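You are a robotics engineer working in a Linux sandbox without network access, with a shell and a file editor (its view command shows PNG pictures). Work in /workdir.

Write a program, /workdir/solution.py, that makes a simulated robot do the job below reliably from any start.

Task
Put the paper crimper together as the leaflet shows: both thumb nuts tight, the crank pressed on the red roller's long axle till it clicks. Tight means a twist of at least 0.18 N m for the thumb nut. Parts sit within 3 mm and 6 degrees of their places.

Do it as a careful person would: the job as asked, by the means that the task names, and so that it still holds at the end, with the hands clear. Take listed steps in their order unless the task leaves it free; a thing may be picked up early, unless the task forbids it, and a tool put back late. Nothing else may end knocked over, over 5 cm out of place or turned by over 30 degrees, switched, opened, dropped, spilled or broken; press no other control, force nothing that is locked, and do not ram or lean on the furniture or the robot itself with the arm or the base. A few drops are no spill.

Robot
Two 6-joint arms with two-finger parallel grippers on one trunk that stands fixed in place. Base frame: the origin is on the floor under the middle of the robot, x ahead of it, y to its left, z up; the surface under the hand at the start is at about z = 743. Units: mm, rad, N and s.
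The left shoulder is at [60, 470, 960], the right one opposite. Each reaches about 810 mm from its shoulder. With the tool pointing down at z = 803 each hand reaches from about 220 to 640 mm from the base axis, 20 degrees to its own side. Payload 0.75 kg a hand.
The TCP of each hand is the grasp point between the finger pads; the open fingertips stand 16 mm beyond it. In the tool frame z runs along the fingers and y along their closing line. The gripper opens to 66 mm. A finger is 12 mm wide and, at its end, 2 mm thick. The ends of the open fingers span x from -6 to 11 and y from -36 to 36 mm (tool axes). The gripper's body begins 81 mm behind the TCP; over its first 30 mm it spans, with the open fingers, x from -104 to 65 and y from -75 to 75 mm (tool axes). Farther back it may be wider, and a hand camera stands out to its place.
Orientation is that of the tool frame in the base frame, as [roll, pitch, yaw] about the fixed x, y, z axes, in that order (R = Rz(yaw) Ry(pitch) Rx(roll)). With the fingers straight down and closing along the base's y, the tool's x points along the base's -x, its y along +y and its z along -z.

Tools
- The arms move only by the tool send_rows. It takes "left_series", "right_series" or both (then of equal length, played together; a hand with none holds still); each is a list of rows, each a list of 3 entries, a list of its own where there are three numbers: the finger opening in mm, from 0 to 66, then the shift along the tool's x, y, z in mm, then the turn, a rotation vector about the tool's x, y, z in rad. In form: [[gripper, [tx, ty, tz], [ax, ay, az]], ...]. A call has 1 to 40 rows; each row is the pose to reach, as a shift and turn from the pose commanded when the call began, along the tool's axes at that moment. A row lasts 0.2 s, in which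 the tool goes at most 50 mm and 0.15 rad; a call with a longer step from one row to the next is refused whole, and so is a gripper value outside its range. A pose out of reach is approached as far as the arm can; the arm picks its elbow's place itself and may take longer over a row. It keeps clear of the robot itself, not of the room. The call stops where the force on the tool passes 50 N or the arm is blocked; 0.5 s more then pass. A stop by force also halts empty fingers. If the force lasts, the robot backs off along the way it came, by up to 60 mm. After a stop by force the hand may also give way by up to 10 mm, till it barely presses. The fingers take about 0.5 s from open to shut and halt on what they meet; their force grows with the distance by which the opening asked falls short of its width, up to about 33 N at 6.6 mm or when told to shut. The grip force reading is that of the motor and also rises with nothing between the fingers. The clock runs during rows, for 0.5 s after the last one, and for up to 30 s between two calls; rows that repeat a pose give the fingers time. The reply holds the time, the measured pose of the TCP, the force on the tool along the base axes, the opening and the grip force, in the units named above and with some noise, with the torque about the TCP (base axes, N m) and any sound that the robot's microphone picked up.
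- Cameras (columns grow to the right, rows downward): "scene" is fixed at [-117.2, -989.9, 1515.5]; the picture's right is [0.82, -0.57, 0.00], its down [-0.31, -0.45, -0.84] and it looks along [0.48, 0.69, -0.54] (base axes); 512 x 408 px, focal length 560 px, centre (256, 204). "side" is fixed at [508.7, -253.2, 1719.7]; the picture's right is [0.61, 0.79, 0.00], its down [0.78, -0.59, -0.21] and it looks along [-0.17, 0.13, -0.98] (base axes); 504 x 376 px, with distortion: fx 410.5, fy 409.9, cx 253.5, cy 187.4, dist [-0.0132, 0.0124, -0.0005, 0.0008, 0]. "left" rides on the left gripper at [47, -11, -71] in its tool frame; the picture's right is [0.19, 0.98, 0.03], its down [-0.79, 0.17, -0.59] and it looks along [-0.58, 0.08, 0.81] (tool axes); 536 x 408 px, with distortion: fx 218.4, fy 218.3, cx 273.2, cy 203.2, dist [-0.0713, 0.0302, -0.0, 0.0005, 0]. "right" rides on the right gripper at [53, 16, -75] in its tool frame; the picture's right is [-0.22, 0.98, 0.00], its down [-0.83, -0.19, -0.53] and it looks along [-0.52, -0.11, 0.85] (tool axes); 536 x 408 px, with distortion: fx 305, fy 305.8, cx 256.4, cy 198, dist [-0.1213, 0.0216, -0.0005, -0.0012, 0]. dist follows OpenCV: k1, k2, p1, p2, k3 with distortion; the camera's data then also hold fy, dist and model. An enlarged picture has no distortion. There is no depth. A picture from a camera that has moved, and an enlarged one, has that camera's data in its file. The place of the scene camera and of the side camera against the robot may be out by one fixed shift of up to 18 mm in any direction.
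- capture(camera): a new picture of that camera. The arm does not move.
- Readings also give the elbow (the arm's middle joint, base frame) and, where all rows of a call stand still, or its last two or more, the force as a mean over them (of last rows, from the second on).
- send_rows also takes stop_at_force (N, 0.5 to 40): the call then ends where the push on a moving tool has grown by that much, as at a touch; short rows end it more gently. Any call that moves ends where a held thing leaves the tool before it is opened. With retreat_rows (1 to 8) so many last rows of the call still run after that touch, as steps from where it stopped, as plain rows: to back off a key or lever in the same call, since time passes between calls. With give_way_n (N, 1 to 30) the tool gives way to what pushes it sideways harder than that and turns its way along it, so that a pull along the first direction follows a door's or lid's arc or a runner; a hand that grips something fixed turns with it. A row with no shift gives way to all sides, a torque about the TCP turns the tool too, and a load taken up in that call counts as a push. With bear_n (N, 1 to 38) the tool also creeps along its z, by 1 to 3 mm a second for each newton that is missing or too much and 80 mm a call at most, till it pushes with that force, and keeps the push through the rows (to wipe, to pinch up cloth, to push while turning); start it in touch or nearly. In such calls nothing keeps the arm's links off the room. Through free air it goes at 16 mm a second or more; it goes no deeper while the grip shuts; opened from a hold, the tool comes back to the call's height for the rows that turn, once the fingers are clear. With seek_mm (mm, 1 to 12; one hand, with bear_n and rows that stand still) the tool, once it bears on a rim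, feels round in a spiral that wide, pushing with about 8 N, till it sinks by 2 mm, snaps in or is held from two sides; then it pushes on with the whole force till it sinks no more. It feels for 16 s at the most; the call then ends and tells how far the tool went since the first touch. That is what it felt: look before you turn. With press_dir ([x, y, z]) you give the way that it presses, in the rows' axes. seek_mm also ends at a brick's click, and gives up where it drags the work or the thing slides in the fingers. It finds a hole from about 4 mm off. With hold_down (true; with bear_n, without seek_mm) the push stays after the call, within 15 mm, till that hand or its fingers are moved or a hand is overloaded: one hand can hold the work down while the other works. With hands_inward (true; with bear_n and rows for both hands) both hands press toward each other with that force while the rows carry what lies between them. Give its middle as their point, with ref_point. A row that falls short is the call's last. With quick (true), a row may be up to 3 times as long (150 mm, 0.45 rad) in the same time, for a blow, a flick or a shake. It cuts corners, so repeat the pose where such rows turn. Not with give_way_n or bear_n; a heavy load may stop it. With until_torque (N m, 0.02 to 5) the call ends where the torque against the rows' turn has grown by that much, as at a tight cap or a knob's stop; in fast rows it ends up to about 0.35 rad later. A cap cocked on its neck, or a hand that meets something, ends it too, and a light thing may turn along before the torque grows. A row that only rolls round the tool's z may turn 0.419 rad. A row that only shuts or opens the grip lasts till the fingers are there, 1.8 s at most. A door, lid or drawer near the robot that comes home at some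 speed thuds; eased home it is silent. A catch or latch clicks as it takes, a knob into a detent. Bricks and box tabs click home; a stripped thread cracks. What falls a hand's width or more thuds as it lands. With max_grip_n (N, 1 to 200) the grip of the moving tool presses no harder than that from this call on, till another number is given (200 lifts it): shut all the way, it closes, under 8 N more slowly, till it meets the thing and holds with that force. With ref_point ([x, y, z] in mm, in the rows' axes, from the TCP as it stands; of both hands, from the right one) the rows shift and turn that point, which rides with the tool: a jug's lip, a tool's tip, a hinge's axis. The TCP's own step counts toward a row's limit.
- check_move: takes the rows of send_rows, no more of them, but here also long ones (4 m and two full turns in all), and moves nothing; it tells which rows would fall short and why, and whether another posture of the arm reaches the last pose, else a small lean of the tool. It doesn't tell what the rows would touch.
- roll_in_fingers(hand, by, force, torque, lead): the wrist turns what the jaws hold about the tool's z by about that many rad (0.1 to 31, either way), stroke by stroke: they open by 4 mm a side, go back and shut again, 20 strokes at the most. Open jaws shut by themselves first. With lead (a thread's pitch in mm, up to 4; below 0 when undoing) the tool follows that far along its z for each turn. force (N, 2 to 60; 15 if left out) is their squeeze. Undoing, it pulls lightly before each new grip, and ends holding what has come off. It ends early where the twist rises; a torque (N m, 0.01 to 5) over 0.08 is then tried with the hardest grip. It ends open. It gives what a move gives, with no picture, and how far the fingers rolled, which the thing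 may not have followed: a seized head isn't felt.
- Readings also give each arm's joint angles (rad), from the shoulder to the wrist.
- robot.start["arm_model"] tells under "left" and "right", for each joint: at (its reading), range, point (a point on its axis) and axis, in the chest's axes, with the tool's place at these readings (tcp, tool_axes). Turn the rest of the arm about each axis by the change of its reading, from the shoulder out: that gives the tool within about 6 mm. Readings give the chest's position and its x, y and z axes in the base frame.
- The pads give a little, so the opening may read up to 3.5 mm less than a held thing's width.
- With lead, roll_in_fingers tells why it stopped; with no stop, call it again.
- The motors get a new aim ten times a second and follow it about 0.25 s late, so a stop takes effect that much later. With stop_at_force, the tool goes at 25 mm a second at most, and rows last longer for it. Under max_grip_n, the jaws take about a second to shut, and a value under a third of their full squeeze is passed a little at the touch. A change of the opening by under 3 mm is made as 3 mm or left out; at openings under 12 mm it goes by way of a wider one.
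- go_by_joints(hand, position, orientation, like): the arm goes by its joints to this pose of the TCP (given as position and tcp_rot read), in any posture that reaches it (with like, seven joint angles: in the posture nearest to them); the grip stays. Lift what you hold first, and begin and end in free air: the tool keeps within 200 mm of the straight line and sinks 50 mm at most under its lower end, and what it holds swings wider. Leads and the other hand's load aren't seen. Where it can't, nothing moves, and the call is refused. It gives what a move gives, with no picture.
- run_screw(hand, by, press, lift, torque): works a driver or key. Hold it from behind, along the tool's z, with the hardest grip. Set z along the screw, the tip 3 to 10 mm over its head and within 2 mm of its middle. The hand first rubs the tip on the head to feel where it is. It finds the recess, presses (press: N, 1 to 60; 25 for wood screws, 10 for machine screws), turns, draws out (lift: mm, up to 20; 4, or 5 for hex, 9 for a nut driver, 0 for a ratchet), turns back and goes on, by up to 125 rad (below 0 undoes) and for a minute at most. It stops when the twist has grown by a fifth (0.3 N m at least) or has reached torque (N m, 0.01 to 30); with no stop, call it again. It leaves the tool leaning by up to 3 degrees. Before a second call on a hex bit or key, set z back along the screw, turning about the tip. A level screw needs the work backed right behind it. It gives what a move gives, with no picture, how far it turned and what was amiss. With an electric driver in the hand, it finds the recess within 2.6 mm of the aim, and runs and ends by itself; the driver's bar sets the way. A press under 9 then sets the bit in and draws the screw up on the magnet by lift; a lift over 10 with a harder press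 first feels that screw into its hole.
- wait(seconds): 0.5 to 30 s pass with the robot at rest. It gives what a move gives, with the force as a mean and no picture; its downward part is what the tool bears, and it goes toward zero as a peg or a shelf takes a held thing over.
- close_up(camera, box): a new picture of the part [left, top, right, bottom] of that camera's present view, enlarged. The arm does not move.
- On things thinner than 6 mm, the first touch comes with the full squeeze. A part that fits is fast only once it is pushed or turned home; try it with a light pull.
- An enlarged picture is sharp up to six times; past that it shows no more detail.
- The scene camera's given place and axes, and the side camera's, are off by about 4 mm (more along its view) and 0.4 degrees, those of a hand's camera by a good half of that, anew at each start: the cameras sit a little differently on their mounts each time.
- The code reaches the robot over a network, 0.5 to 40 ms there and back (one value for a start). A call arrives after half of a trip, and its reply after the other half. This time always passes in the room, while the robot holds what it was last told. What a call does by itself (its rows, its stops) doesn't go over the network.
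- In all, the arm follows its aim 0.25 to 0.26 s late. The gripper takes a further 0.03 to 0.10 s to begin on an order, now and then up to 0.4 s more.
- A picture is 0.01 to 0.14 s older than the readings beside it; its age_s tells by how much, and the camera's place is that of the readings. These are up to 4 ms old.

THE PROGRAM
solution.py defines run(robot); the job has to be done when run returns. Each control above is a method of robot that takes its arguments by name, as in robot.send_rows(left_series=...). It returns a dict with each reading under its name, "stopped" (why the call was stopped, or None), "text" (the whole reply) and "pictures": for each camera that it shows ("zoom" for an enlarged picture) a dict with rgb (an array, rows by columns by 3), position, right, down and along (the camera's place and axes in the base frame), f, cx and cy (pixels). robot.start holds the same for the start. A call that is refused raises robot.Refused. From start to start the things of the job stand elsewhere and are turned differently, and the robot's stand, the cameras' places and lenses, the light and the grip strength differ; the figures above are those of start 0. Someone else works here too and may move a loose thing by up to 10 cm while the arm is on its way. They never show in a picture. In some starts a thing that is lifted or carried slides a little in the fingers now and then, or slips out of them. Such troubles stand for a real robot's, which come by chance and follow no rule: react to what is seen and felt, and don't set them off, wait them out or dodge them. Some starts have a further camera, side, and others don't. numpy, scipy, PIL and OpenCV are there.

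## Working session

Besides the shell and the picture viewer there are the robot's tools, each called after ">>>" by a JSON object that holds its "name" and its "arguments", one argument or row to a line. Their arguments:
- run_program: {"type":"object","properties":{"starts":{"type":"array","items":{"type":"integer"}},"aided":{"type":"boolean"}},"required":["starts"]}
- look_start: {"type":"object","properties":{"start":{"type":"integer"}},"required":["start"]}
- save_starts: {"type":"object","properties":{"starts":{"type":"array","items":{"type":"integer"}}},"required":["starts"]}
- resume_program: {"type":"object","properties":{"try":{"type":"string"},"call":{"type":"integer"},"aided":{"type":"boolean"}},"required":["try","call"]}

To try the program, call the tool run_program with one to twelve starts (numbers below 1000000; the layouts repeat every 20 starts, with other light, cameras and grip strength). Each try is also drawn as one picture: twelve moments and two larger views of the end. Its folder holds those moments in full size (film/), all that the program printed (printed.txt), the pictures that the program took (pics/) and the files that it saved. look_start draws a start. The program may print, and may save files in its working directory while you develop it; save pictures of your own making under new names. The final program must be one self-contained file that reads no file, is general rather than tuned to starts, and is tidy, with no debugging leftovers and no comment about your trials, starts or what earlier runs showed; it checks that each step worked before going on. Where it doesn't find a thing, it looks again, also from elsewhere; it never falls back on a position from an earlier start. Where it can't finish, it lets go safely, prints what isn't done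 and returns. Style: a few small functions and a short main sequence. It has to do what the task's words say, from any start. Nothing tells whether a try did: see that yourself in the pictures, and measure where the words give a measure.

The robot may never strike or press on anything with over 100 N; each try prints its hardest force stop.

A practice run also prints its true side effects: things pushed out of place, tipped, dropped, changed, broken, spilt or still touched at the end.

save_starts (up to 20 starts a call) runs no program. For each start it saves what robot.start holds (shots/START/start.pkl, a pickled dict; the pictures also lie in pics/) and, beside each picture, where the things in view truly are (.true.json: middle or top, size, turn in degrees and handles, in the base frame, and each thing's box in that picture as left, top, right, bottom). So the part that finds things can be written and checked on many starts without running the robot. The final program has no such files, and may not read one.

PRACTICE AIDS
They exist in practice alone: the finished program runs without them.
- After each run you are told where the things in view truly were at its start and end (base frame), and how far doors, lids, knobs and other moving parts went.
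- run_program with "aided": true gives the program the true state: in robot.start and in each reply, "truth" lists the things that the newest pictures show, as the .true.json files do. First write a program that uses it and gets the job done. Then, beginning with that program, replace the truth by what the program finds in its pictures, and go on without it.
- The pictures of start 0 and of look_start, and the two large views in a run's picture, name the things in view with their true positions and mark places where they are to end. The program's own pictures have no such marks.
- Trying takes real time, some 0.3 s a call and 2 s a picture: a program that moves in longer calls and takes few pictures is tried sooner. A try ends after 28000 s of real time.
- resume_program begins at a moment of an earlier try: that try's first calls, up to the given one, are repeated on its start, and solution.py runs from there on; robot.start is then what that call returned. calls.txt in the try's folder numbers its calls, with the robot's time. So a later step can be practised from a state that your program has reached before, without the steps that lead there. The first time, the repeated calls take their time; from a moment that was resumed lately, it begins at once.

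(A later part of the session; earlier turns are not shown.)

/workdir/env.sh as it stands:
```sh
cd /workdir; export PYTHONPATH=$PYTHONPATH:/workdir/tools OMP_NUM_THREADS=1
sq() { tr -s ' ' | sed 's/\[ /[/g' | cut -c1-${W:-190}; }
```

```bash
. /workdir/env.sh; cat src/e_*.py src/f_*.py
```

```text
# -------------------------------------------------------------------------------------------------------- arms

OPEN = 66.0
PLAY = doubt(0.3, 0.002)
# A joint's aim has to lead it: to bear the arm's weight, to overcome friction, and to press with a torque.
WEIGHT = np.array([0, -12, 5, 0, -4, 0]) / 1000
FRICTION = np.array([2.6, 14, 6, 2.6, 3.5, 3.5]) / 1000
STIFFNESS = np.array([80, 400, 300, 100, 150, 8]) * 1000
FOREARM = Shape([box(BLACK, (-32, 32), (-32, 32), (0, 300))], 10)


class Mishap(Exception):
    """Something didn't go as planned."""


def pose_from(x, y, z, position):
    return placed(turn(turn_vector(np.c_[x, y, z])), np.array(position))


def camera_reading(picture):
    return pose_from(picture["right"], picture["down"], picture["along"], picture["position"])


class Arm:
    """One arm. Joint angles are the motors' readings; poses are where the hand truly is, as far as that is known."""

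    def __init__(self, robot, name, belief, sounds):
        self.robot, self.name, self.belief, self.sounds = robot, name, belief, sounds
        model = robot.start["arm_model"][name]
        points = np.array([*np.array(model["point"])[[1, 3, 5]], model["tcp"]])
        self.shoulder = points[0] + np.round(robot.start["chest position"])
        self.lengths = norm(np.diff(points, axis=0), axis=1)
        self.offsets = belief.add((0.015, 0.015, 0.025, 0.05, 0.05, 0.05))
        self.flex = belief.add((0.006, 0.006, 0.006))
        self.base = belief.add((3, 3, 3))
        self.mount_error = belief.add((2.5, 2.5, 2.5, 0.006, 0.006, 0.006))
        self.play = belief.add(np.sqrt(PLAY.diagonal()))
        self.q, self.opening, self.lead, self.gazes = np.zeros(6), OPEN, WEIGHT, []
        self.read(robot.start)
        self.aim, self.lens = self.q, robot.start["pictures"][name]
        self.mount = inv(self.links(self.q)[-1]) @ camera_reading(self.lens)
        self.home = self.solve(shift(self.shoulder + (240, 0, 110)) @ turn(np.pi * Y))

    def links(self, q):
        """The poses of elbow and tool."""
        upper, fore, hand = self.lengths
        elbow = shift(self.shoulder) @ turn(q[0] * Z) @ turn(q[1] * Y) @ shift(upper * Z) @ turn(q[2] * Y)
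        return elbow, elbow @ shift(fore * Z) @ turn(q[3] * Z) @ turn(q[4] * Y) @ shift(hand * Z) @ turn(q[5] * Z)

    def solve(self, tool):
        """The joint angles for a tool pose, or for a stack of them."""
        upper, fore, hand = self.lengths
        wrist = tool[..., :3, 3] - hand * tool[..., :3, 2] - self.shoulder
        bend = np.arccos(np.clip(((wrist ** 2).sum(-1) - upper ** 2 - fore ** 2) / (2 * upper * fore), -1, 1))
        pitch = np.arccos(unit(wrist)[..., 2]) + np.arctan2(upper * np.sin(bend), fore + upper * np.cos(bend))
        out = unit(wrist * (1, 1, 0))
        along, side = np.sin(pitch)[..., None] * out + np.cos(pitch)[..., None] * Z, np.cross(Z, out)
        R = np.stack([np.cross(side, along), side, along], -2) @ tool[..., :3, :3]
        return np.stack([heading(out), pitch - bend, bend, heading(R[..., 2]), np.arccos(np.clip(R[..., 2, 2], -1, 1)),
                         heading(R[..., 2, :] * (-1, 1, 1))], -1)

    def joint_errors(self, q):
        loads = np.sin([q[1], q[1] + q[2], q[1] + q[2] + q[4]]) * self.belief.x[self.flex]
        return self.belief.x[self.offsets] + (0, loads[0], loads[1], 0, loads[2], 0)

    def pose(self, q=None):
        q, x = self.q if q is None else q, self.belief.x
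        return nudged(shift(x[self.base]) @ self.links(q + self.joint_errors(q))[-1], x[self.play])

    def angles(self, pose):
        q = self.solve(nudged(shift(-self.belief.x[self.base]) @ pose, -self.belief.x[self.play]))
        return q - self.joint_errors(q - self.joint_errors(q))

    def strain(self, tools):
        """How awkward each of these tool poses is; infinite where the arm can't take it."""
        waist, lean, bend, twist, pitch, roll = np.moveaxis(self.solve(tools) - self.belief.x[self.offsets], -1, 0)
        tilt = np.arccos(np.clip(-tools[..., 2, 2], -1, 1))
        able = (abs(waist) < 2) & (abs(lean) < 1.36) & (bend > 0.45) & (bend < 2.5) & (abs(twist) < 1.2) & (tilt < 0.87)
        able &= (pitch > 0.45) & (pitch < np.where(abs(roll) > 2.1, 1.65, 2.05)) & (abs(roll) < 2.9)
        return np.where(able, (tilt / 0.5) ** 2 + (np.maximum(0.85 - bend, 0) / 0.3) ** 2 + (roll / 2.9) ** 4, np.inf)

    def eye(self):
        """The camera's pose in the tool's axes."""
        return nudged(self.mount, self.belief.x[self.mount_error])

    def camera(self):
        return self.pose() @ self.eye()

    def hand(self, width):
        return hand_shape(round(width), tuple(gap(np.eye(4), self.mount)))

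    def bodies(self, tool, width):
        return [(self.hand(width), tool), (FOREARM, self.links(self.solve(tool))[0])]

    def note(self, tool):
        q = self.solve(tool)
        self.belief.fade(self.play, np.exp(-norm(q - self.q) / 0.7), PLAY)
        self.q = q

    def read(self, reply):
        roll, pitch, yaw = reply[self.name + "_tcp_rot"]
        self.note(shift(reply[self.name + "_position"]) @ turn(yaw * Z) @ turn(pitch * Y) @ turn(roll * X))
        self.width, self.force, self.moment = (reply[f"{self.name}_{key}"] for key in ("gripper_width", "force", "moment"))
        self.sounds += re.findall("snap|pop", str(reply.get("heard")))
        return reply

    def zoom(self, points):
        """A close-up that takes in these points, given in the camera's axes."""
        size, (k1, k2, *_) = np.array(self.lens["rgb"].shape[1::-1]), self.lens.get("dist", (0, 0))
        flat = points[:, :2] / np.maximum(points[:, 2:], 1)
        r2 = np.minimum((flat ** 2).sum(1, keepdims=True), 2)
        pixels = np.clip((self.lens["cx"], self.lens["cy"]) + self.lens["f"] * flat * (1 + k1 * r2 + k2 * r2 ** 2), 0, size)
        half = size * max((np.ptp(pixels, axis=0) / size).max(), 1 / 6) / 2
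        middle = np.clip((pixels.min(0) + pixels.max(0)) / 2, half, size - half)
        corners = np.r_[middle - half, middle + half].round().astype(int).tolist()
        picture = self.robot.close_up(camera=self.name, box=corners)["pictures"]["zoom"]
        self.note(camera_reading(picture) @ inv(self.mount))
        return View(picture)

    def send(self, aims, **options):
        """Plays a list of joint aims as rows; tells whether one of the options ended them early."""
        for first in range(0, len(aims), 40):
            back = inv(self.links(self.aim)[-1])
            steps = [back @ self.links(q)[-1] for q in aims[first:first + 40]]
            rows = [[float(self.opening), T[:3, 3].tolist(), turn_vector(T).tolist()] for T in steps]
            reply = self.read(self.robot.send_rows(**{self.name + "_series": rows}, **options))
            stop = reply["stopped"] or ("out of reach" if "out of reach" in reply["text"] else None)
            self.aim = self.q if stop else aims[first + len(rows) - 1]
            if stop and (not options or "left the tool" in stop):
                raise Mishap(f"the {self.name} arm stopped: {stop}")
            if stop:
                return True
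        return False

    def rows_between(self, start, end, pace=1.0):
        """Joint aims from start to end, short enough for one row each."""
        tools = [self.links(q)[-1] for q in np.linspace(start, end, 6)]
        steps = np.array([gap(A, B) for A, B in zip(tools, tools[1:])])
        count = 5 * max(norm(steps[:, :3], axis=1).max() / 44, norm(steps[:, 3:], axis=1).max() / 0.14) / pace
        return list(np.linspace(start, end, int(count) + 2)[1:])

    def move(self, *stops, pace=1.0):
        """Leads the aim straight through these joint angles."""
        stops = [self.aim, *stops]
        rows = [q for start, end in zip(stops, stops[1:]) for q in self.rows_between(start, end, pace)]
        self.send(rows + rows[-1:])

    def glide(self, pose, pace=0.2, free=True):
        """Goes straight to a pose, allowing for the joints' friction. In free air it learns the lead that this takes."""
        now, start = self.pose(), self.q
        way = gap(now, pose)
        count = int(max(norm(way[:3]) / 44, norm(way[3:]) / 0.14) / pace) + 1
        path = np.unwrap([self.angles(nudged(now, way * share)) for share in np.linspace(0, 1, count + 1)], axis=0)
        senses = np.tanh(np.gradient(path, axis=0) * count / 0.0005)
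        aims = path + self.lead + FRICTION * senses
        self.send(self.rows_between(self.aim, aims[0]) + list(aims[1:]))
        if free:
            followed = np.clip((self.q - start) * senses[-1] / 0.002, 0.3, 1)
            self.lead = self.lead + 0.6 * followed * (path[-1] - self.q)

    def press(self, force):
        """Presses with that force on what the hand touches."""
        slopes = [(self.pose(self.q + 1e-4 * joint) - self.pose())[:3, 3] / 1e-4 for joint in np.eye(6)]
        torques = np.dot(slopes, force)
        self.move(self.q + WEIGHT + torques / STIFFNESS + FRICTION * np.tanh(torques / 1000), pace=0.2)

    def roll(self, angle, step=0.4, **options):
        turns = np.linspace(0, angle, int(abs(angle) / step) + 2)[1:]
        return self.send([self.aim + (0, 0, 0, 0, 0, a) for a in turns], **options)

    def grip(self, opening):
        self.opening = opening
        self.send([self.aim] * 2)

    def go_home(self):
        """Goes to the home pose by an absolute command, after which the aim is known exactly."""
        self.move(self.home)
        position = self.links(self.home)[-1][:3, 3].tolist()
        self.read(self.robot.go_by_joints(hand=self.name, position=position, orientation=[np.pi, 0, np.pi],
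                                          like=np.insert(self.home, 2, 0).tolist()))
# ------------------------------------------------------------------------------------------------------- parts


@dataclass(eq=False)
class Kind:
    """What is known about a sort of part, at the kit's nominal size."""
    shape: Shape
    paint: int                  # It is spotted by a patch of this paint,
    patch: float                # of this radius,
    heart: tuple = (0, 0, 0)    # about this point.
    faces: tuple = (Z,)         # It lies with one of these directions up,
    yaws: tuple = (0,)          # and looks different at each of these yaws.
    spin: int = None            # It is round about this axis.
    trust: float = 0.3          # Its model's edges count this much.
    holds: tuple = ()           # It is gripped at a point, along a closing line, over a width,
    depth: float = 6            # with the fingertips this far past the point.
    seats: tuple = ()           # It belongs at one of these poses in the frame,
    way: tuple = (0, 0, 1)      # comes in from this side,
    entry: float = 0            # and first meets the frame this far from its seat,
    lean: tuple = (0, 0, 1)     # while the hand leans to this side.


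def turned(pose, axis, count):
    return [pose @ turn(angle * axis) for angle in around(count)]


ROLLER_HOLDS = [((x, 0, 0), Y, 30) for x in (0, -10, 10)]
FRAME = Kind(frame_shape(), TEAL, 45, (0, 0, 30), yaws=around(24), trust=1,
             holds=[((x, 0, 66), Y, 36.6) for x in (-UPRIGHT_X, UPRIGHT_X)])
RED_ROLLER = Kind(roller_shape(RED, 94), RED, 18, yaws=around(24), spin=0, trust=0.15, holds=ROLLER_HOLDS, depth=7,
                  seats=turned(shift(RED_Z * Z), X, 30), entry=POST_TOP + 4 - RED_Z, lean=(0, 1, 0))
YELLOW_ROLLER = Kind(roller_shape(YELLOW, 74.6), YELLOW, 18, yaws=around(12, np.pi), spin=0, trust=0.15,
                     holds=ROLLER_HOLDS[:1], depth=7, entry=POST_TOP + 4 - YELLOW_Z,
                     seats=[T for end in turned(shift(YELLOW_Z * Z), Z, 2) for T in turned(end, X, 30)])
BLOCK = Kind(block_shape(), BRASS, 11, faces=(Z, X, Y, -Z, -X, -Y), yaws=around(16), trust=0.7,
             holds=[((0, 0, 8), X, 18.5), ((0, 0, 3), Y, 17.7), ((0, 0, 0), Z, 24.4)],
             seats=turned(shift(UPRIGHT_X, 0, POST_TOP - 12.15), Z, 2), entry=24.4)
BRIDGE = Kind(bridge_shape(), TEAL, 25, yaws=around(16, np.pi), holds=[((0, 0, 0), Y, 40)], depth=7,
              seats=turned(shift((POST_TOP + 4.1) * Z), Z, 2), entry=STUD_TOP - POST_TOP)
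NUT = Kind(nut_shape(), BLACK, 13, faces=(Z, -Z), spin=2, holds=[((0, 0, 2), T[:3, 0], 26) for T in turned(np.eye(4), Z, 12)[:6]],
           seats=turned(shift(UPRIGHT_X, STUD_Y, BRIDGE_TOP + THREAD + 7), Z, 12), entry=STUD_TOP - BRIDGE_TOP - THREAD)
CRANK = Kind(crank_shape(), ORANGE, 11, (26, 34, 0), (Z, -Z), around(16), trust=0.2, holds=[((-4.5, 0, 0), Y, 18)], depth=4.5,
             seats=turned(shift(88, 0, RED_Z), X, 24), way=(1, 0, 0), entry=16.5, lean=(0.7, 0, 0))


class Part:
    """A piece of the kit. Its pose is estimated against what bears it: the board, a hand or the frame."""

    def __init__(self, belief, board, name, kind):
        self.belief, self.name, self.kind, self.shape = belief, name, kind, kind.shape
        self.error = belief.add(np.zeros(6))
        self.found, self.bearer, self.offset = False, board, np.eye(4)

    def pose(self):
        return self.bearer.pose() @ nudged(self.offset, self.belief.x[self.error])

    def assume(self, bearer, pose, spread):
        self.found, self.bearer, self.offset = True, bearer, inv(bearer.pose()) @ pose
        self.belief.fade(self.error, 0, spread)

    def loosen(self, spread):
        self.belief.P[self.error, self.error] += spread

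    def pass_to(self, bearer, spread):
        offset = inv(bearer.pose()) @ self.pose()
        self.belief.replace(self.error, lambda: gap(offset, inv(bearer.pose()) @ self.pose()))
        self.bearer, self.offset = bearer, offset
        self.loosen(spread)


# ------------------------------------------------------------------------------------------------------- board

CELL = 2.5
GRID = np.moveaxis(np.mgrid[100:850:CELL, -750:750:CELL, 0:1], 0, -1)[:, :, 0]
STAND = Shape([box(BLACK, (-100, 172), (-650, 650), (600, 835))], 30)
TABLE = Shape([box(BLACK, (0, 1000), (-900, 900), (-100, 0))], 300)
LEAFLET = Shape([(WHITE, np.array([(x + 0.65 * z, y, z) for x in (20, 300) for y in (-380, 380) for z in (0, 275)]))], 15)


def cells(points):
    """The column and row of the grid under each point."""
    return ((points - GRID[0, 0]) / CELL)[..., 1::-1]


class Board:
    """The purple board: its height, its outline and where it is bare. The leaflet leans behind its far edge."""

    def __init__(self, belief):
        self.belief, self.height = belief, belief.add((8,))
        self.bare = np.zeros(GRID.shape[:2], bool)
        self.inside = np.zeros(GRID.shape[:2])
        self.far_edge = shift(440 * X)

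    def pose(self):
        return shift(0, 0, 750 + self.belief.x[self.height])

    def walls(self):
        return [(STAND, np.eye(4)), (LEAFLET, self.pose() @ self.far_edge)]

    def note(self, above, visible):
        """Takes in a picture that is laid out on the grid."""
        r, g, b = np.moveaxis(above.logs, 2, 0)
        purple = visible & (b - g > 0.15) & (b - r > 0) & (r - g > -0.25 * (b - g))
        self.bare |= ndimage.binary_erosion(purple)
        patches, count = ndimage.label(ndimage.binary_dilation(ndimage.binary_opening(self.bare, iterations=3), iterations=2))
        if count:
            largest = patches == np.bincount(patches[patches > 0]).argmax()
            corners = cv2.boxPoints(cv2.minAreaRect(np.float32(GRID[largest][:, :2]))).astype(float)
            yaw = (heading(corners[1] - corners[0]) + np.pi / 4) % (np.pi / 2) - np.pi / 4
            middle = shift(corners.mean(0), 0) @ turn(yaw * Z)
            half = abs(carry(inv(middle), np.r_[corners[0], 0]))
            self.inside = (half - abs(carry(inv(middle), GRID)))[..., :2].min(-1)
            if half[0] > 140 and half[1] > 250:
                self.far_edge = middle @ shift(half[0] * X)
```

```bash
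. /workdir/env.sh; cat src/g_*.py src/h_*.py
```

```text
# ------------------------------------------------------------------------------------------------------- bench


class Bench:
    """All that is known about the work place."""

    def __init__(self, robot):
        self.robot, self.belief, self.sounds = robot, Belief(), []
        self.arms = [Arm(robot, name, self.belief, self.sounds) for name in ("left", "right")]
        self.size, self.board = self.belief.add((0.025,)), Board(self.belief)
        kinds = {"frame": FRAME, "red roller": RED_ROLLER, "yellow roller": YELLOW_ROLLER, "bridge": BRIDGE, "crank": CRANK,
                 "first block": BLOCK, "second block": BLOCK, "first nut": NUT, "second nut": NUT}
        self.parts = [Part(self.belief, self.board, *item) for item in kinds.items()]
        self.frame, self.red, self.yellow, self.bridge, self.crank = self.parts[:5]
        self.blocks, self.nuts = self.parts[5:7], self.parts[7:]

    def other(self, arm):
        return self.arms[arm is self.arms[0]]

    def arm_for(self, point):
        return min(self.arms, key=lambda arm: norm(point - arm.shoulder))

    def scale(self):
        return 0.96 + self.belief.x[self.size][0]

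    def sized(self, pose):
        return pose @ np.diag([self.scale()] * 3 + [1])

    def seen_from(self, arm, pose):
        """A pose in the camera's axes, measured in the kit's own millimetres."""
        T = inv(arm.camera()) @ pose
        return placed(T, T[:3, 3] / self.scale())

    def bodies(self, *but):
        parts = [(part.shape, self.sized(part.pose())) for part in self.parts if part.found and part not in but]
        return parts + [body for arm in self.arms if arm not in but for body in arm.bodies(arm.pose(), arm.width)]

    def cover(self, arm, *but):
        """A test of which points, as seen_from gives them, lie behind something."""
        camera, bodies = self.sized(arm.camera()), self.bodies(*but)
        return lambda points: behind(bodies, camera[:3, 3], carry(camera, points))

    def free_room(self, part, overhang=0):
        """How far each cell of the grid is from the board's edge and from anything on it but this part."""
        free = np.uint8((self.board.bare | (self.board.inside < 12)) & (self.board.inside > -overhang))
        for shape, pose in self.bodies(part, *self.arms):
            cv2.fillConvexPoly(free, cv2.convexHull(np.int32(cells(carry(pose, shape.corners)).round())), 0)
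        return CELL * ndimage.distance_transform_edt(free)

    def take_in(self, relative, found, expected, spread, trust=1.0):
        """Learns from a fit of the pose relative() that began with this expectation."""
        values, axes = np.linalg.eigh(found.information)
        weights = axes.T[values > 1e-4] * np.sqrt(values[values > 1e-4, None])
        pull = np.linalg.pinv(weights.T) @ np.linalg.solve(spread, gap(expected, found.pose))
        self.belief.learn(lambda: trust ** 0.5 * (weights @ gap(found.pose, relative()) - pull))

    def calibrate(self, arm):
        """Learns from the fingertips how the camera sits on its hand; tells whether they showed well enough."""
        def relative():
            return inv(arm.eye())
        tips = Shape(finger_solids(arm.width, (FINGERTIP, (-24, (-16.2, 15.9), (4.0, 19.8)))), 1.0)
        expected, spread = relative(), self.belief.spread(relative)
        view = arm.zoom(carry(expected, box(BLACK, (-15, 20), (-45, 45), (-12, 22))[1]))
        found = fit(view, tips, expected, expected, spread, lambda points: carry(arm.eye(), points)[:, 2] < -18, 10)
        if found.met > 0.6:
            found.information = inv(inv(found.information) + doubt(0.2, 0.006))
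            self.take_in(relative, found, expected, spread)
        return found.met > 0.6

    def track(self, arm, part):
        """Measures a part near where it is believed to be. Tells whether it is there, or None if that doesn't show."""
        def relative():
            return self.seen_from(arm, part.pose())
        expected, tight, hidden = relative(), self.belief.spread(relative), self.cover(arm, part)
        slack = level_doubt(part.pose(), 4, 1, 0.1, 0.01) if part.bearer is self.board else doubt(3, 0.08)
        blur, px = np.sqrt(np.trace(tight[:3, :3]) / 3), 1 / norm(expected[:3, 3])
        corners = carry(expected, part.shape.corners)
        view = arm.zoom(np.vstack([corners + (2 * blur + 10) * side for side in (X, -X, Y, -Y)]))
        px *= view.f
        starts = [(expected, 0.6 * blur + 0.4), (expected, 0.6 * blur + 1.6)]
        starts += [(T, 1.5) for _, T in slide(view, part.shape, part.kind.paint, [expected], hidden, (2.5 * blur + 8) * px)]
        fits = [fit(view, part.shape, T, expected, tight + slack, hidden, width * px) for T, width in starts]
        found = fits[np.argmax([found.met - 0.04 * k for k, found in enumerate(fits)])]
        if found.met < 0.48 or found.shown < 0.08:
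            return False if fits[0].shown > 0.15 else None
        if part.kind.spin is not None:
            found.information[3 + part.kind.spin] = found.information[:, 3 + part.kind.spin] = 0
        off, information = gap(expected, found.pose), part.kind.trust * found.information
        if off @ np.linalg.solve(np.eye(6) + information @ tight, information @ off) > 25:
            part.loosen(slack + np.outer(off, off))
        self.take_in(relative, found, expected, tight + slack, part.kind.trust)
        return True

    def examine(self, arm, part, point):
        """The best fit of a part that lies in any way with its heart near the point."""
        kind, camera, hidden = part.kind, arm.camera(), self.cover(arm, part)
        middle = self.seen_from(arm, shift(point))[:3, 3]
        span = norm(part.shape.corners - kind.heart, axis=1).max()
        view = arm.zoom(middle + (1.2 * span + 15) * np.array([X, -X, Y, -Y]))
        px = view.f / middle[2]
        poses = [self.seen_from(arm, shift(point) @ turn(yaw * Z) @ face_up(face)) @ shift(-np.array(kind.heart))
                 for face in kind.faces[:4] for yaw in kind.yaws]
        reach = px * (0.5 * span if kind.paint < BRASS else 10)
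        fits = [fit(view, part.shape, T, T, level_doubt(camera @ T, 15, 10, 0.3, 0.04), hidden, 0.05 * span * px + 1)
                for _, T in slide(view, part.shape, kind.paint, poses, hidden, reach)[:len(poses) // 4 + 2]]
        return max(fits, key=lambda found: found.met, default=SimpleNamespace(met=0))

    def adopt(self, arm, part, found):
        """Takes a part to lie as that fit shows it."""
        pose = self.resting(part, arm.camera() @ placed(found.pose, found.pose[:3, 3] * self.scale()))
        height, tilt = (0.2, 0.002) if part is self.frame else (5, 0.04)
        part.assume(self.board, pose, level_doubt(pose, 50, height, 0.5, tilt))
        self.take_in(lambda: self.seen_from(arm, part.pose()), found, found.pose, np.eye(6), part.kind.trust)

    def resting(self, part, pose):
        """The nearest pose in which the part lies flat on the board."""
        face = max(part.kind.faces, key=lambda face: pose[2, :3] @ face)
        pose = placed(swing(pose[:3, :3] @ face, Z) @ pose, pose[:3, 3])
        pose[2, 3] = self.board.pose()[2, 3] - self.scale() * (part.shape.corners @ face).min()
        return pose
# ------------------------------------------------------------------------------------------- moving and looking


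def room(arm, tool, width, scene, load=()):
    """The room round an arm at that tool pose, and round its load (shapes with their poses against the tool)."""
    bodies = arm.bodies(tool, width) + [(shape, tool @ pose) for shape, pose in load]
    return min(clearance(body, scene) for body in bodies)


def route(bench, arm, goal):
    """Joint angles by which the arm gets to goal, raised as far as it takes to pass clear of everything."""
    held = [part for part in bench.parts if part.bearer is arm]
    load = [(part.shape, inv(arm.pose()) @ bench.sized(part.pose())) for part in held]
    scene = bench.bodies(arm, *held) + bench.board.walls() + [(TABLE, bench.board.pose())]
    width, best = max(arm.width, arm.opening), (-np.inf, None)
    for rises in sorted(itertools.product((0, 0.1, 0.22, 0.4), repeat=2), key=sum):
        stops = [q + rise * np.array([0, -1, 0, 0, 0.7, 0]) for q, rise in zip((arm.q, goal), rises)]
        stops = [np.minimum(q, (9, 9, 9, 9, max(end[4], 1.6), 9)) for q, end in zip(stops, (arm.q, goal))]
        path = [q for a, b in zip([arm.q] + stops, stops + [goal]) for q in arm.rows_between(a, b, 0.5)]
        tools, least = [arm.pose(q) for q in [arm.q] + path], FAR
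        for tool in tools:
            from_ends = min(norm(gap(tool, end) * (1, 1, 1, 100, 100, 100)) for end in (tools[0], tools[-1]))
            least = min(least, room(arm, tool, width, scene, load) + max(0, 12 - 0.3 * from_ends))
            if least <= best[0] + 1:
                break
        else:
            best = least, [q for q, rise in zip(stops, rises) if rise] + [goal]
        if best[0] > 17:
            break
    return best[1]


def travel(bench, arm, pose, alone=True):
    """Takes the hand to a pose through free air, as a rule with the other arm out of the way."""
    if alone:
        park(bench, bench.other(arm))
    arm.lead = WEIGHT
    arm.move(*[q + WEIGHT for q in route(bench, arm, arm.angles(pose))], pace=1 if arm.opening else 0.7)


def park(bench, arm):
    if norm(arm.q - arm.home) > 0.1:
        arm.move(*route(bench, arm, arm.home))


def viewpoints(arm, target, distance):
    """Lines of sight to a target, as poses, and for each the tool poses that look along it past the fingertips."""
    eye = arm.mount[:3, 3]
    lens = inv(placed(swing(Z, unit(np.array([-28, -eye[1], 100]))), eye))
    sights = np.array([shift(target) @ turn(side * Z) @ turn((np.pi - slant) * Y) @ shift(-(distance + more) * Z)
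                       for more in (0, 70, 160, 300) for slant in (0.1, 0.35, 0.6, 0.85, 1.1) for side in around(12)])
    return sights, sights[:, None] @ np.array(turned(np.eye(4), Z, 12)) @ lens


def gaze(bench, arm, points, distance, slant, *but):
    """Brings a camera to where it sees the points well, about at that slant, in another way than it looked lately."""
    sights, tools = viewpoints(arm, points.mean(0), distance)
    things = bench.bodies(*bench.arms, *but)
    costs = 5 * np.array([behind(things, eye, points).mean() for eye in sights[:, :3, 3]])
    costs += 4 * (np.arccos(-sights[:, 2, 2]) - slant) ** 2 + norm(sights[:, :3, 3] - points.mean(0), axis=1) / 120
    costs = costs[:, None] + 0.4 * arm.strain(tools)
    for earlier in arm.gazes[-4:]:
        near = np.exp(-(norm(tools[..., :3, 3] - earlier[:3, 3], axis=-1) / (0.5 * distance)) ** 2)
        costs += near * (1.2 + 0.8 * tools[..., :3, 0] @ earlier[:3, 0])
    floor = bench.board.pose() @ shift((15 if bench.frame.found else 150) * Z)
    scene = bench.bodies(*bench.arms) + bench.board.walls() + [(TABLE, floor)]
    arm.gazes.append(cheapest(tools, costs, lambda tool: room(arm, tool, OPEN, scene) >= FAR, "place to look from"))
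    arm.opening = OPEN
    travel(bench, arm, arm.gazes[-1])


def cheapest(options, costs, suits, what):
    for k in zip(*np.unravel_index(np.argsort(costs, None), costs.shape)):
        if np.isfinite(costs[k]) and suits(options[k]):
            return options[k]
    raise Mishap(f"there is no {what}")


def look_at(bench, part, arm=None):
    """Looks at a part from a new side; tells whether it is about where it is believed to be."""
    arm = arm or bench.arm_for(part.pose()[:3, 3])
    points = carry(bench.sized(part.pose()), part.shape.dots[::8])
    gaze(bench, arm, points, 150 + 0.8 * part.shape.radius, 0.5, part)
    return bench.track(arm, part)


def scan(bench, arm, least):
    """Takes in a camera's whole view: the bare board, and the missing parts whose outline is met at least so well."""
    view = arm.zoom(np.array([[-9, -9, 1], [9, 9, 1]]))
    points = carry(bench.board.pose(), GRID + 6 * Z)
    seen = carry(inv(bench.sized(arm.camera())), points)
    above = View({"rgb": sample(view.rgb, view.pixels(seen)) - 15, "f": 1, "cx": 0, "cy": 0})

    def visible():
        found = view.holds(view.pixels(seen))
        found[found] = ~bench.cover(arm)(seen[found])
        return found
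    bench.board.note(above, visible())
    for part in [part for part in bench.parts if not part.found]:
        allowed = ndimage.binary_erosion(visible(), iterations=3) & (bench.board.inside > -60)
        for row, column in spots(above, part.kind.paint, part.kind.patch / CELL, allowed, 3):
            found = bench.examine(arm, part, points[row, column])
            if found.met > least and found.shown > 0.6:
                bench.adopt(arm, part, found)
                break


def search(bench, parts, first=(), least_views=0):
    """Looks over the board, beginning at the first points, until these parts are found."""
    lookouts = [(x, side * y) for side in (1, -1) for x, y in ((330, 330), (500, 300), (500, 80), (330, 80))]
    for k, point in enumerate([*first, *lookouts * 3]):
        if k >= least_views and all(part.found for part in parts):
            return
        target = carry(bench.board.pose(), np.r_[point[:2], 0])
        arm = bench.arm_for(target)
        gaze(bench, arm, target + 40 * np.array([X, -X, Y, -Y]), 340, 0.2)
        scan(bench, arm, 0.66 if k < len(first) + len(lookouts) else 0.55)
    raise Mishap("not found: " + ", ".join(part.name for part in parts if not part.found))


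def survey(bench):
    """Finds all parts, and learns each arm's errors by looking at the frame from several sides."""
    for arm in bench.arms:
        arm.go_home()
    calibrated = {arm: bench.calibrate(arm) for arm in bench.arms}
    for arm in bench.arms:
        scan(bench, arm, 0.7)
    search(bench, [bench.frame], [(420, -60)])
    for arm in sorted(bench.arms, key=lambda arm: norm(arm.shoulder - bench.frame.pose()[:3, 3])):
        for _ in range(3):
            look_at(bench, bench.frame, arm)
            calibrated[arm] = calibrated[arm] or bench.calibrate(arm)
    bench.board.bare[:] = False
    search(bench, bench.parts, least_views=8)
```

```bash
. /workdir/env.sh; cat env.sh; cat tools/dev.py; cat tools/build.py; cat tools/lib.py; cat tools/show.py; cat tools/lg; cat tools/ed.py; cat exp/e10.py
```

```text
cd /workdir; export PYTHONPATH=$PYTHONPATH:/workdir/tools OMP_NUM_THREADS=1
sq() { tr -s ' ' | sed 's/\[ /[/g' | cut -c1-${W:-190}; }


# ---- development logging
import pickle as _pk, time as _tm, traceback as _tb, builtins as _bi
np.set_printoptions(precision=1, suppress=True, linewidth=200, legacy='1.25')
_LOG=[]; _FITS=[]; _TXT=open('log.txt','w'); _G={}; DEG=np.array([1,1,1,57.3,57.3,57.3])
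def say(*a):
    _bi.print(f'[{len(_LOG)}]',*a,file=_TXT,flush=True)
def print(*a): say('PRINT',*a); _bi.print(*a)
class _Logged:
    def __init__(s,robot): s.r=robot; s.start=robot.start; s.Refused=robot.Refused
    def __getattr__(s,n):
        def f(**k):
            r=getattr(s.r,n)(**k)
            e={a:b for a,b in r.items() if a!='pictures'}
            e['pictures']={c:{a:b for a,b in p.items() if a!='rgb'} for c,p in r.get('pictures',{}).items()}
            _LOG.append(dict(call=n,args=k,reply=e,cpu=_tm.process_time()))
            for p in r.get('pictures',{}).values(): p['call']=len(_LOG)
            if r.get('truth'): _G['truth']=r['truth']
            _G['last']=r
            extra=[l for l in r['text'].split('\n') if not l.startswith(('time_s','left_','right_','chest','left joints','right joints','truth','stops so far'))]
            if n not in('close_up','capture') and extra: say('TEXT','|'.join(extra).replace('; the commanded pose is now the measured one','*')[:300])
            return r
        return f
def _around(owner,name):
    def deco(g):
        f=owner[name] if isinstance(owner,dict) else getattr(owner,name)
        h=lambda *a,**k: g(f,*a,**k)
        owner.__setitem__(name,h) if isinstance(owner,dict) else setattr(owner,name,h)
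    return deco if (name in owner if isinstance(owner,dict) else hasattr(owner,name)) else (lambda g:None)
@_around(View,'__init__')
def _(f,s,p): f(s,p); s.call=p.get('call')
@_around(globals(),'fit')
def _(f0,view,shape,start,expected,spread,hidden,width):
    f=f0(view,shape,start,expected,spread,hidden,width)
    b=_G.get('bench'); name=next((p.name for p in b.parts if p.shape is shape),'other') if b else '?'
    f.rec=dict(call=view.call,name=name,start=start,expected=expected,spread=spread,pose=f.pose,met=f.met,shown=f.shown,width=width,bodies=getattr(hidden,'bodies',[]),used=False,cam=getattr(hidden,'cam',None))
    _FITS.append(f.rec); _G['fit']=f
    return f
@_around(Bench,'cover')
def _(f,s,arm,*but):
    h=f(s,arm,*but); h.cam=cam=s.sized(arm.camera())
    h.bodies=[(p.name,inv(s.sized(p.pose()))@cam) for p in s.parts if p.found and p not in but]+[(round(a.width),inv(a.pose())@cam) for a in s.arms if a not in but]
    return h
@_around(Bench,'__init__')
def _(f,s,robot): _G['bench']=s; f(s,robot); s.left,s.right=s.arms
@_around(Bench,'take_in')
def _(f,s,relative,found,expected,spread,trust=1):
    found.rec['used']=True; off=gap(relative(),found.pose); tight=s.belief.spread(relative); I=trust*found.information
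    chi=off@np.linalg.solve(np.eye(6)+I@tight,I@off); found.rec['chi']=chi
    f(s,relative,found,expected,spread,trust)
    say(f" saw {found.rec['name'].replace('first ','')} met {found.met:.2f} shown {found.shown:.2f} chi {chi:.0f} off",off*DEG)
@_around(Bench,'track')
def _(f,s,arm,part,*a,**k):
    n=len(_FITS); ok=f(s,arm,part,*a,**k)
    if not ok: say(f" MISSED {ok} {part.name} by {arm.name}",[f"{r['met']:.2f}/{r['shown']:.2f}" for r in _FITS[n:]])
    return ok
@_around(Bench,'examine')
def _(f,s,arm,part,point,*a):
    r=f(s,arm,part,point,*a); _G.setdefault('exams',[]).append(dict(name=part.name,point=point,rec=getattr(r,'rec',None)))
    say(' examine',part.name,point.round(),f"{r.met:.2f} {getattr(r,'shown',0):.2f}"); return r
@_around(Arm,'send')
def _(f,s,aims,**k):
    a0,q0=s.aim.copy(),s.q.copy()
    try: return f(s,aims,**k)
    finally:
        b=_G['bench']; _LOG[-1]['move']=dict(arm=s.name,a0=a0,q0=q0,aims=np.array(aims),q=s.q.copy(),tool=s.pose(),lead=s.lead,parts={p.name:(p.pose(),getattr(p.bearer,'name','board')) for p in b.parts if p.found})
def truth(word,near=None):
    c=[t for t in _G.get('truth',[]) if word in t['name']]
    return min(c,key=lambda t:0 if near is None else norm(np.array(t['centre'])-near)) if c else None
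def snap(tag,**k):
    b=_G['bench']; own=[b.board]+b.arms+b.parts
    S=dict(call=len(_LOG)+_G.get('call0',0),start=_G['start0'],x=b.belief.x.copy(),P=b.belief.P.copy(),k=k,sounds=list(b.sounds),
        arms=[{n:getattr(a,n) for n in('q','aim','lead','opening','width','gazes')} for a in b.arms],
        parts=[(own.index(p.bearer),p.offset,p.found) for p in b.parts],
        board={n:(v.astype(np.float32) if v.size>99 and v.dtype==float else v) for n,v in vars(b.board).items() if isinstance(v,np.ndarray)})
    import zlib; open(f'snap_{tag}.pkl','wb').write(zlib.compress(_pk.dumps(S))); say('SNAP',tag,S['call'])
def restore(robot,data=None):
    import base64,zlib
    S=_pk.loads(zlib.decompress(data or base64.b64decode(_SNAP))); robot.start=_G['start0']=S['start']; _G['call0']=S['call']
    b=Bench(robot); own=[b.board]+b.arms+b.parts; b.belief.x,b.belief.P=S['x'],S['P']; b.sounds+=S['sounds']
    for a,v in zip(b.arms,S['arms']): vars(a).update(v)
    for p,(k,o,f) in zip(b.parts,S['parts']): p.bearer,p.offset,p.found=own[k],o,f
    vars(b.board).update(S['board']); return b,S['k']
def _wrap(main):
    def run(robot):
        _G['truth']=robot.start.get('truth',[]); _G['start0']={**robot.start,'pictures':{c:{**p,'rgb':np.zeros(p['rgb'].shape[:2]+(1,),np.uint8)} for c,p in robot.start.get('pictures',{}).items()}}
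        try: main(_Logged(robot))
        except Exception: say(_tb.format_exc()); _bi.print('EXC',_tb.format_exc()[-90:])
        finally:
            say('cpu',_tm.process_time())
            st={a:b for a,b in robot.start.items() if a!='pictures'}; st['pictures']={c:{a:b for a,b in p.items() if a!='rgb'} for c,p in robot.start['pictures'].items()}
            _pk.dump(dict(start=st,log=_LOG,fits=_FITS,extra=_G.get('extra'),exams=_G.get('exams')),open('log.pkl','wb'))
    return run
import sys,glob
src='\n\n'.join(open(f).read() for f in sorted(glob.glob('/workdir/src/[a-z]_*.py')))
if len(sys.argv)>1:
    src+=open('/workdir/tools/dev.py').read()
    for f in sys.argv[1:]:
        if f.endswith('.pkl'):
            import base64,zlib; src+='\n_SNAP=%r\n'%base64.b64encode(open(f,'rb').read())
        elif f!='dev': src+='\n'+open(f).read()
    src+='\nrun=_wrap(run)\n'
compile(src,'solution.py','exec')
open('/workdir/solution.py','w').write(src)
print(len(src.split('\n')),'lines')
import glob
_src=''.join(open(f).read()+'\n\n' for f in sorted(glob.glob('/workdir/src/[a-y]_*.py')))
open('/tmp/_lib_src.py','w').write(_src)
exec(compile(_src,'/tmp/_lib_src.py','exec'))
import pickle,sys,time
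from sheet import sheet
np.set_printoptions(precision=2,suppress=True,linewidth=200,legacy='1.25')
def campose(p):
    T=np.eye(4); T[:3,:3]=np.array([p['right'],p['down'],p['along']]).T; return placed(turn(turn_vector(T)),np.array(p['position']))
def draw(view,items,z=1,crop=None):
    im=cv2.resize((view.rgb-15).astype(np.uint8)[...,::-1],None,fx=z,fy=z,interpolation=cv2.INTER_CUBIC).copy()
    for k,(M,T) in enumerate(items):
        for u in view.pixels(carry(T,M.outline(inv(T)[:3,3])[0])):
            if np.abs(u).max()<3000: cv2.circle(im,tuple((((u+.5)*z-.5)*16).astype(int)),int(9*z),[(0,0,255),(0,255,0),(255,255,0)][k%3],-1,cv2.LINE_AA,4)
    if crop:
        M,T=items[0]; u=view.pixels(carry(T,M.corners))*z; c=(u.min(0)+u.max(0))/2; h=int(min(np.ptp(u,axis=0).max()*1.15,900*z))
        im=cv2.resize(cv2.getRectSubPix(im,(h,h),tuple(c)),(crop,crop),interpolation=cv2.INTER_AREA)
    return im
def shots(word,pat='runs/005_*'):
    for d in sorted(glob.glob(pat)):
        D=pickle.load(open(d+'/log.pkl','rb')); n=int(d.split('start')[1])
        s=[t for t in D['start']['truth'] if 'board' in t['name']][0]['size'][0]/840
        last=D['start']
        for e in D['log']:
            if e['call']=='send_rows': last=e['reply']
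            if e['call']=='close_up' and word in e['note']['name']:
                yield dict(n=n,s=s,cam=e['args']['camera'],t=e['note'],pic=e['reply']['pictures']['zoom'],read=last,start=D['start'])
def load(d): 
    D=pickle.load(open(d+'/log.pkl','rb')); D['dir']=d
    files=sorted(f for f in glob.glob(d+'/pics/*.png') if '/000_' not in f); files.sort(key=lambda f:int(f.split('/')[-1].split('_')[0]))
    D['files']=dict(zip([k+1 for k,e in enumerate(D['log']) if e['reply']['pictures']][::-1],files[::-1]))
    return D
def picture(D,call):
    p=dict(list(D['log'][call-1]['reply']['pictures'].values())[0]); p['rgb']=cv2.imread(D['files'][call])[...,::-1]; return p
import sys; sys.path+=['/workdir/tools']
from lib import *
SH={'frame':FRAME,'red':RED_ROLLER,'yellow':YELLOW_ROLLER,'block':BLOCK,'bridge':BRIDGE,'nut':NUT,'crank':CRANK}
def shape_of(n): return next((v.shape for k,v in SH.items() if k in n),None)
if __name__=='__main__':
    ims=[];lab=[];cols=3;sc=1;raw=False
    raw='raw' in sys.argv
    for a in sys.argv[1:]:
        if a=='raw': continue
        if a[0]=='c': cols=int(a[1:]); sc=min(1,3/cols); continue
        r,s,cs=a.split(':'); D=load(f'/workdir/runs/{int(r):03d}_start{s}')
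        for c in map(int,cs.split(',')):
            F=[f for f in D['fits'] if f['call']==c and shape_of(f['name'])]; it=[]
            if F and not raw:
                f=max(F,key=lambda f:f['met']+f['used']); it=[(shape_of(f['name']),f['pose']),(shape_of(f['name']),f['expected'])][:1 if f['used'] else 2]
            ims.append(draw(View(picture(D,c)),it)); lab.append(f"{s}:{c} "+(f"{f['met']:.2f}" if it else ''))
    sheet(ims,min(cols,len(ims)),'/workdir/view/a.png',sc,lab)
#!/bin/bash
# lg RUN START [from] [to]
cat /workdir/runs/$(printf %03d $1)_*start$2/log.txt | tr -s ' ' | sed 's/\[ /[/g; s/ \]/]/g; s/\(\.[0-9][0-9]\)[0-9]\+/\1/g' | awk -F'[][]' -v a=${3:-0} -v b=${4:-99999} '/^\[[0-9]+\]/{n=$2} n>=a&&n<=b' | cut -c1-${W:-170}
import glob
def sub(a,b,p=None):
    hits=[f for f in ([p] if p else glob.glob('/workdir/src/*.py')) if a in open(f).read()]
    assert len(hits)==1 and open(hits[0]).read().count(a)==1,(len(hits),a)
    s=open(hits[0]).read(); open(hits[0],'w').write(s.replace(a,b))
def redef(head,new):
    """replace the def/class that begins with head (with its indentation) by new"""
    hits=[f for f in glob.glob('/workdir/src/*.py') if '\n'+head in open(f).read()]; assert len(hits)==1,(head,hits)
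    L=open(hits[0]).read().split('\n'); I=[k for k,l in enumerate(L) if l.startswith(head)]; assert len(I)==1,head
    i=I[0]; ind=len(head)-len(head.lstrip()); j=i+1
    while j<len(L) and (not L[j].strip() or len(L[j])-len(L[j].lstrip())>ind): j+=1
    if new:
        while not L[j-1].strip(): j-=1
    open(hits[0],'w').write('\n'.join(L[:i]+(new.strip('\n').split('\n') if new else [])+L[j:]))
def run(robot):
    b=Bench(robot)
    try: survey(b)
    finally: snap('survey')
    for p in b.blocks+b.nuts+[b.crank]:
        look_at(b,p); arm=b.arm_for(p.pose()[:3,3]); b.examine(arm,p,carry(b.sized(p.pose()),np.array(p.kind.heart)))
    snap('close')
```

```bash
. /workdir/env.sh; ls old/src_ctx3 exp runs/017_start65 | head -70; cat old/src_ctx3/i_*.py; cat exp/skills.py
```

```text
exp:
base.py
calib.py
common.py
data.py
e1.py
e10.py
e2.py
e3.py
e4.py
e5.py
e6.py
e7.py
e8.py
e9.py
shapes.py
skills.py
t1.py
t10.py
t11.py
t12.py
t13.py
t14.py
t15.py
t16.py
t2.py
t3.py
t4.py
t5.py
t6.py
t7.py
t8.py
t9.py
vis.py

old/src_ctx3:
a_geometry.py
b_shapes.py
c_vision.py
d_filter.py
e_arm.py
f_parts.py
g_bench.py
i_planning.py

runs/017_start65:
calls.txt
film
film.png
log.pkl
log.txt
pics
printed.txt
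snap_close.pkl
snap_survey.pkl
solution.py
# ---------------------------------------------------------------------------------------------------- planning

PAD = np.array([2.5, 0, 10])
JAW_ROOM = 14.0


def room(bench, arm, tool, width, scene, load=None):
    """The room round a hand at that pose, and round its load (a shape with its pose against the tool)."""
    bodies = [(arm.shape(width), tool)] + ([(load[0], tool @ load[1])] if load else [])
    return min(clearance(body, scene) for body in bodies)


def route(bench, arm, goal):
    """Joint angles by which the arm gets to goal, raised as far as it takes to pass clear of everything."""
    held = [part for part in bench.parts if part.bearer is arm]
    load = held and (held[0].shape, inv(arm.pose()) @ bench.sized(held[0].pose()))
    scene, width = bench.bodies(arm, *held) + bench.walls(), max(arm.width, arm.opening)
    best = -np.inf, None
    for rises in sorted(itertools.product((0, 0.12, 0.25, 0.42), repeat=2), key=sum):
        stops = [q + rise * np.array([0, -1, 0, 0, 0.7, 0]) for q, rise in zip((arm.q, goal), rises)]
        path = [q for a, b in zip([arm.q] + stops, stops + [goal]) for q in arm.rows_between(a, b, 0.5)]
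        tools, least = [arm.pose(q) for q in [arm.q] + path], FAR
        for tool in tools:
            from_ends = min(norm(tool[:3, 3] - end[:3, 3]) for end in (tools[0], tools[-1]))
            least = min(least, room(bench, arm, tool, width, scene, load) + max(0, 12 - 0.3 * from_ends))
            if least <= best[0] + 1:
                break
        else:
            best = least, [q for q, rise in zip(stops, rises) if rise] + [goal]
        if best[0] > 17:
            break
    return best[1]


def grasps(bench, part):
    """Tool poses against the part, with the widths that they grip."""
    found = []
    for point, axis, width in part.kind.holds:
        for y, angle in itertools.product((axis, -axis), around(24)):
            z = -X if abs(y[2]) > 0.5 else -Z
            tool = pose_from(np.cross(y, z), y, z, bench.scale() * np.array(point)) @ turn(angle * Y) @ shift(-PAD)
            found.append((tool, width * bench.scale()))
    return [np.array(column) for column in zip(*found)]
def glide(arm,T,pace=.3,**k): return arm.glide(T,pace,**k)
def pick(b,arm,part,g,w,grip=200,lift=50):
    arm.opening=OPEN
    travel(b,arm,part.pose()@g@shift(-60*Z))
    if not b.track(arm,part): 
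        say('moved?',b.examine(arm,part,part.pose()[:3,3],110)); travel(b,arm,part.pose()@g@shift(-60*Z)); b.track(arm,part)
    arm.opening=w+JAW_ROOM
    for d in(30,14,5,0):
        T=part.pose()@g; T=shift(Z*max(0,b.pose()[2,3]+2.5-carry(T,arm.shape().corners)[:,2].min()))@T@shift(-d*Z)
        glide(arm,T,.25); d or say('down',d,miss(arm,T),force(arm),arm.lead*1e3)
        if d==30: b.track(arm,part)
    arm.grip(0,max_grip_n=grip); say('grip',arm.width,'of',w,_G['last'][arm.name+'_grip_force'])
    part.pass_to(arm,doubt(1,.03)); b.track(arm,part)
    if not lift: return
    glide(arm,shift(lift*Z)@arm.pose(),.4); say('lifted',arm.width,force(arm)); b.track(arm,part)
    say('in hand',gap(inv(g),inv(arm.pose())@part.pose())*DEG)
def special(arm,name,**k):
    q0=arm.q; r=arm.read(getattr(arm.robot,name)(**k)); say(name,'t',r['time_s'],force(arm),'w',arm.width)
    if r['stopped']: arm.aim=arm.q.copy()
    return r
def still(arm,n=2,**k): return special(arm,'send_rows',**{arm.name+'_series':[[arm.opening,[0,0,0],[0,0,0]]]*n},**k)
def resync(arm):
    d=arm.aim-arm.q-arm.lead; say('resync',d*1e3); arm.aim=arm.q+arm.lead+np.clip(d,-1.3*FRICTION,1.3*FRICTION)
def insert(b,arm,part,seat,w,entry,hover,release=True,way=Z,off=np.zeros(3),push=8):
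    goal=lambda h: b.frame.pose()@shift(h*way+off)@seat
    err=lambda: gap(b.frame.pose()@placed(np.eye(4),seat[:3,3]),part.pose()@inv(placed(seat,0*Z)))*DEG
    spin=lambda T:T
    if part in b.nuts:
        def spin(T): return T@turn((-2-arm.angles(tool_for(arm,part,T))[5])*-Z)
        seat=inv(b.frame.pose())@spin(b.frame.pose()@seat)
    travel(b,arm,tool_for(arm,part,goal(hover))); b.track(arm,part); b.track(arm,b.frame)
    for h in(20,12,7,4,3,3,3):
        glide(arm,tool_for(arm,part,goal(entry+h)),.15); e=err(); say('at',round(entry+h,1),e,force(arm),arm.lead*1e3)
        if h==12: b.track(arm,b.frame); b.track(arm,part)
        if h<5 and norm(np.cross(e[:3]-off,way))<.6: break
    h=entry+4
    while h>-3:
        h=max(h-(5 if h>entry-8 else 12),-3)
        glide(arm,tool_for(arm,part,goal(h)),.1,free=False); e=err(); say('in',round(h,1),e,force(arm))
        if e[:3]@way>h+3.5 and e[:3]@way>2:
            if part in b.nuts: break
            d=(inv(arm.pose())@b.frame.pose())[:3,:3]@-way
            still(arm,bear_n=push,seek_mm=4,press_dir=d.tolist()); say('sought',err()); break
    b.track(arm,part); b.track(arm,b.frame); say('seen',err())
    if release:
        arm.grip(w+8); part.assume(b.frame,b.frame.pose()@seat,doubt(.3,.003)); 
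        T=shift((hover+10)*Z)@arm.pose(); glide(arm,T,.4,free=False); say('up',miss(arm,T)); resync(arm); b.track(arm,b.frame); b.track(arm,part); say('released',part.name,err())
        part.assume(b.frame,b.frame.pose()@seat,doubt(.3,.003))
    return err
def fetch(b,part,seats,entry,hover,arms=None,flat=False,**k):
    s=b.scale(); seats=[placed(T,T[:3,3]*s) for T in seats]; F=b.frame.pose()
    arm,g,w,goal=direct(b,part,[F@T for T in seats],arms,flat); seat=inv(F)@goal
    for o in b.arms:
        if o is not arm and norm(o.q-o.home)>.2: park(b,o)
    pick(b,arm,part,g,w); err=insert(b,arm,part,seat,w,entry*s,hover*s,**k); return arm,seat,w,err
def slide_frame(b):
    F=b.frame.pose()
    spot={(320,-46):(340,-60),(433,-115):(360,-75),(362,81):(365,-55),(525,29):(385,-50)}
    xy=spot[min(spot,key=lambda k:norm(F[:2,3]-k))]
    goal=shift(*xy,F[2,3])@turn(np.pi/2*Z)
    if norm(F[:2,3]-xy)>50:
        arm,g,w,_=direct(b,b.frame,[goal]); pick(b,arm,b.frame,g,w,lift=0)
        for k in range(2):
            T=tool_for(arm,b.frame,goal); glide(arm,T,.2); say('slid',miss(arm,T),force(arm),_G['last'][arm.name+'_moment']); b.track(arm,b.frame)
        arm.lead=WEIGHT.copy(); arm.move(arm.q+arm.lead)
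        arm.grip(w+JAW_ROOM); b.lay(b.frame,b.frame.pose()); b.frame.assume(b,b.frame.pose(),level_doubt(goal,3,.2,.05,.002))
        arm.move(arm.angles(arm.pose()@shift(-90*Z)),pace=.5); b.track(arm,b.frame); park(b,arm)
YAWS=[np.eye(4),turn(np.pi*Z)]
```

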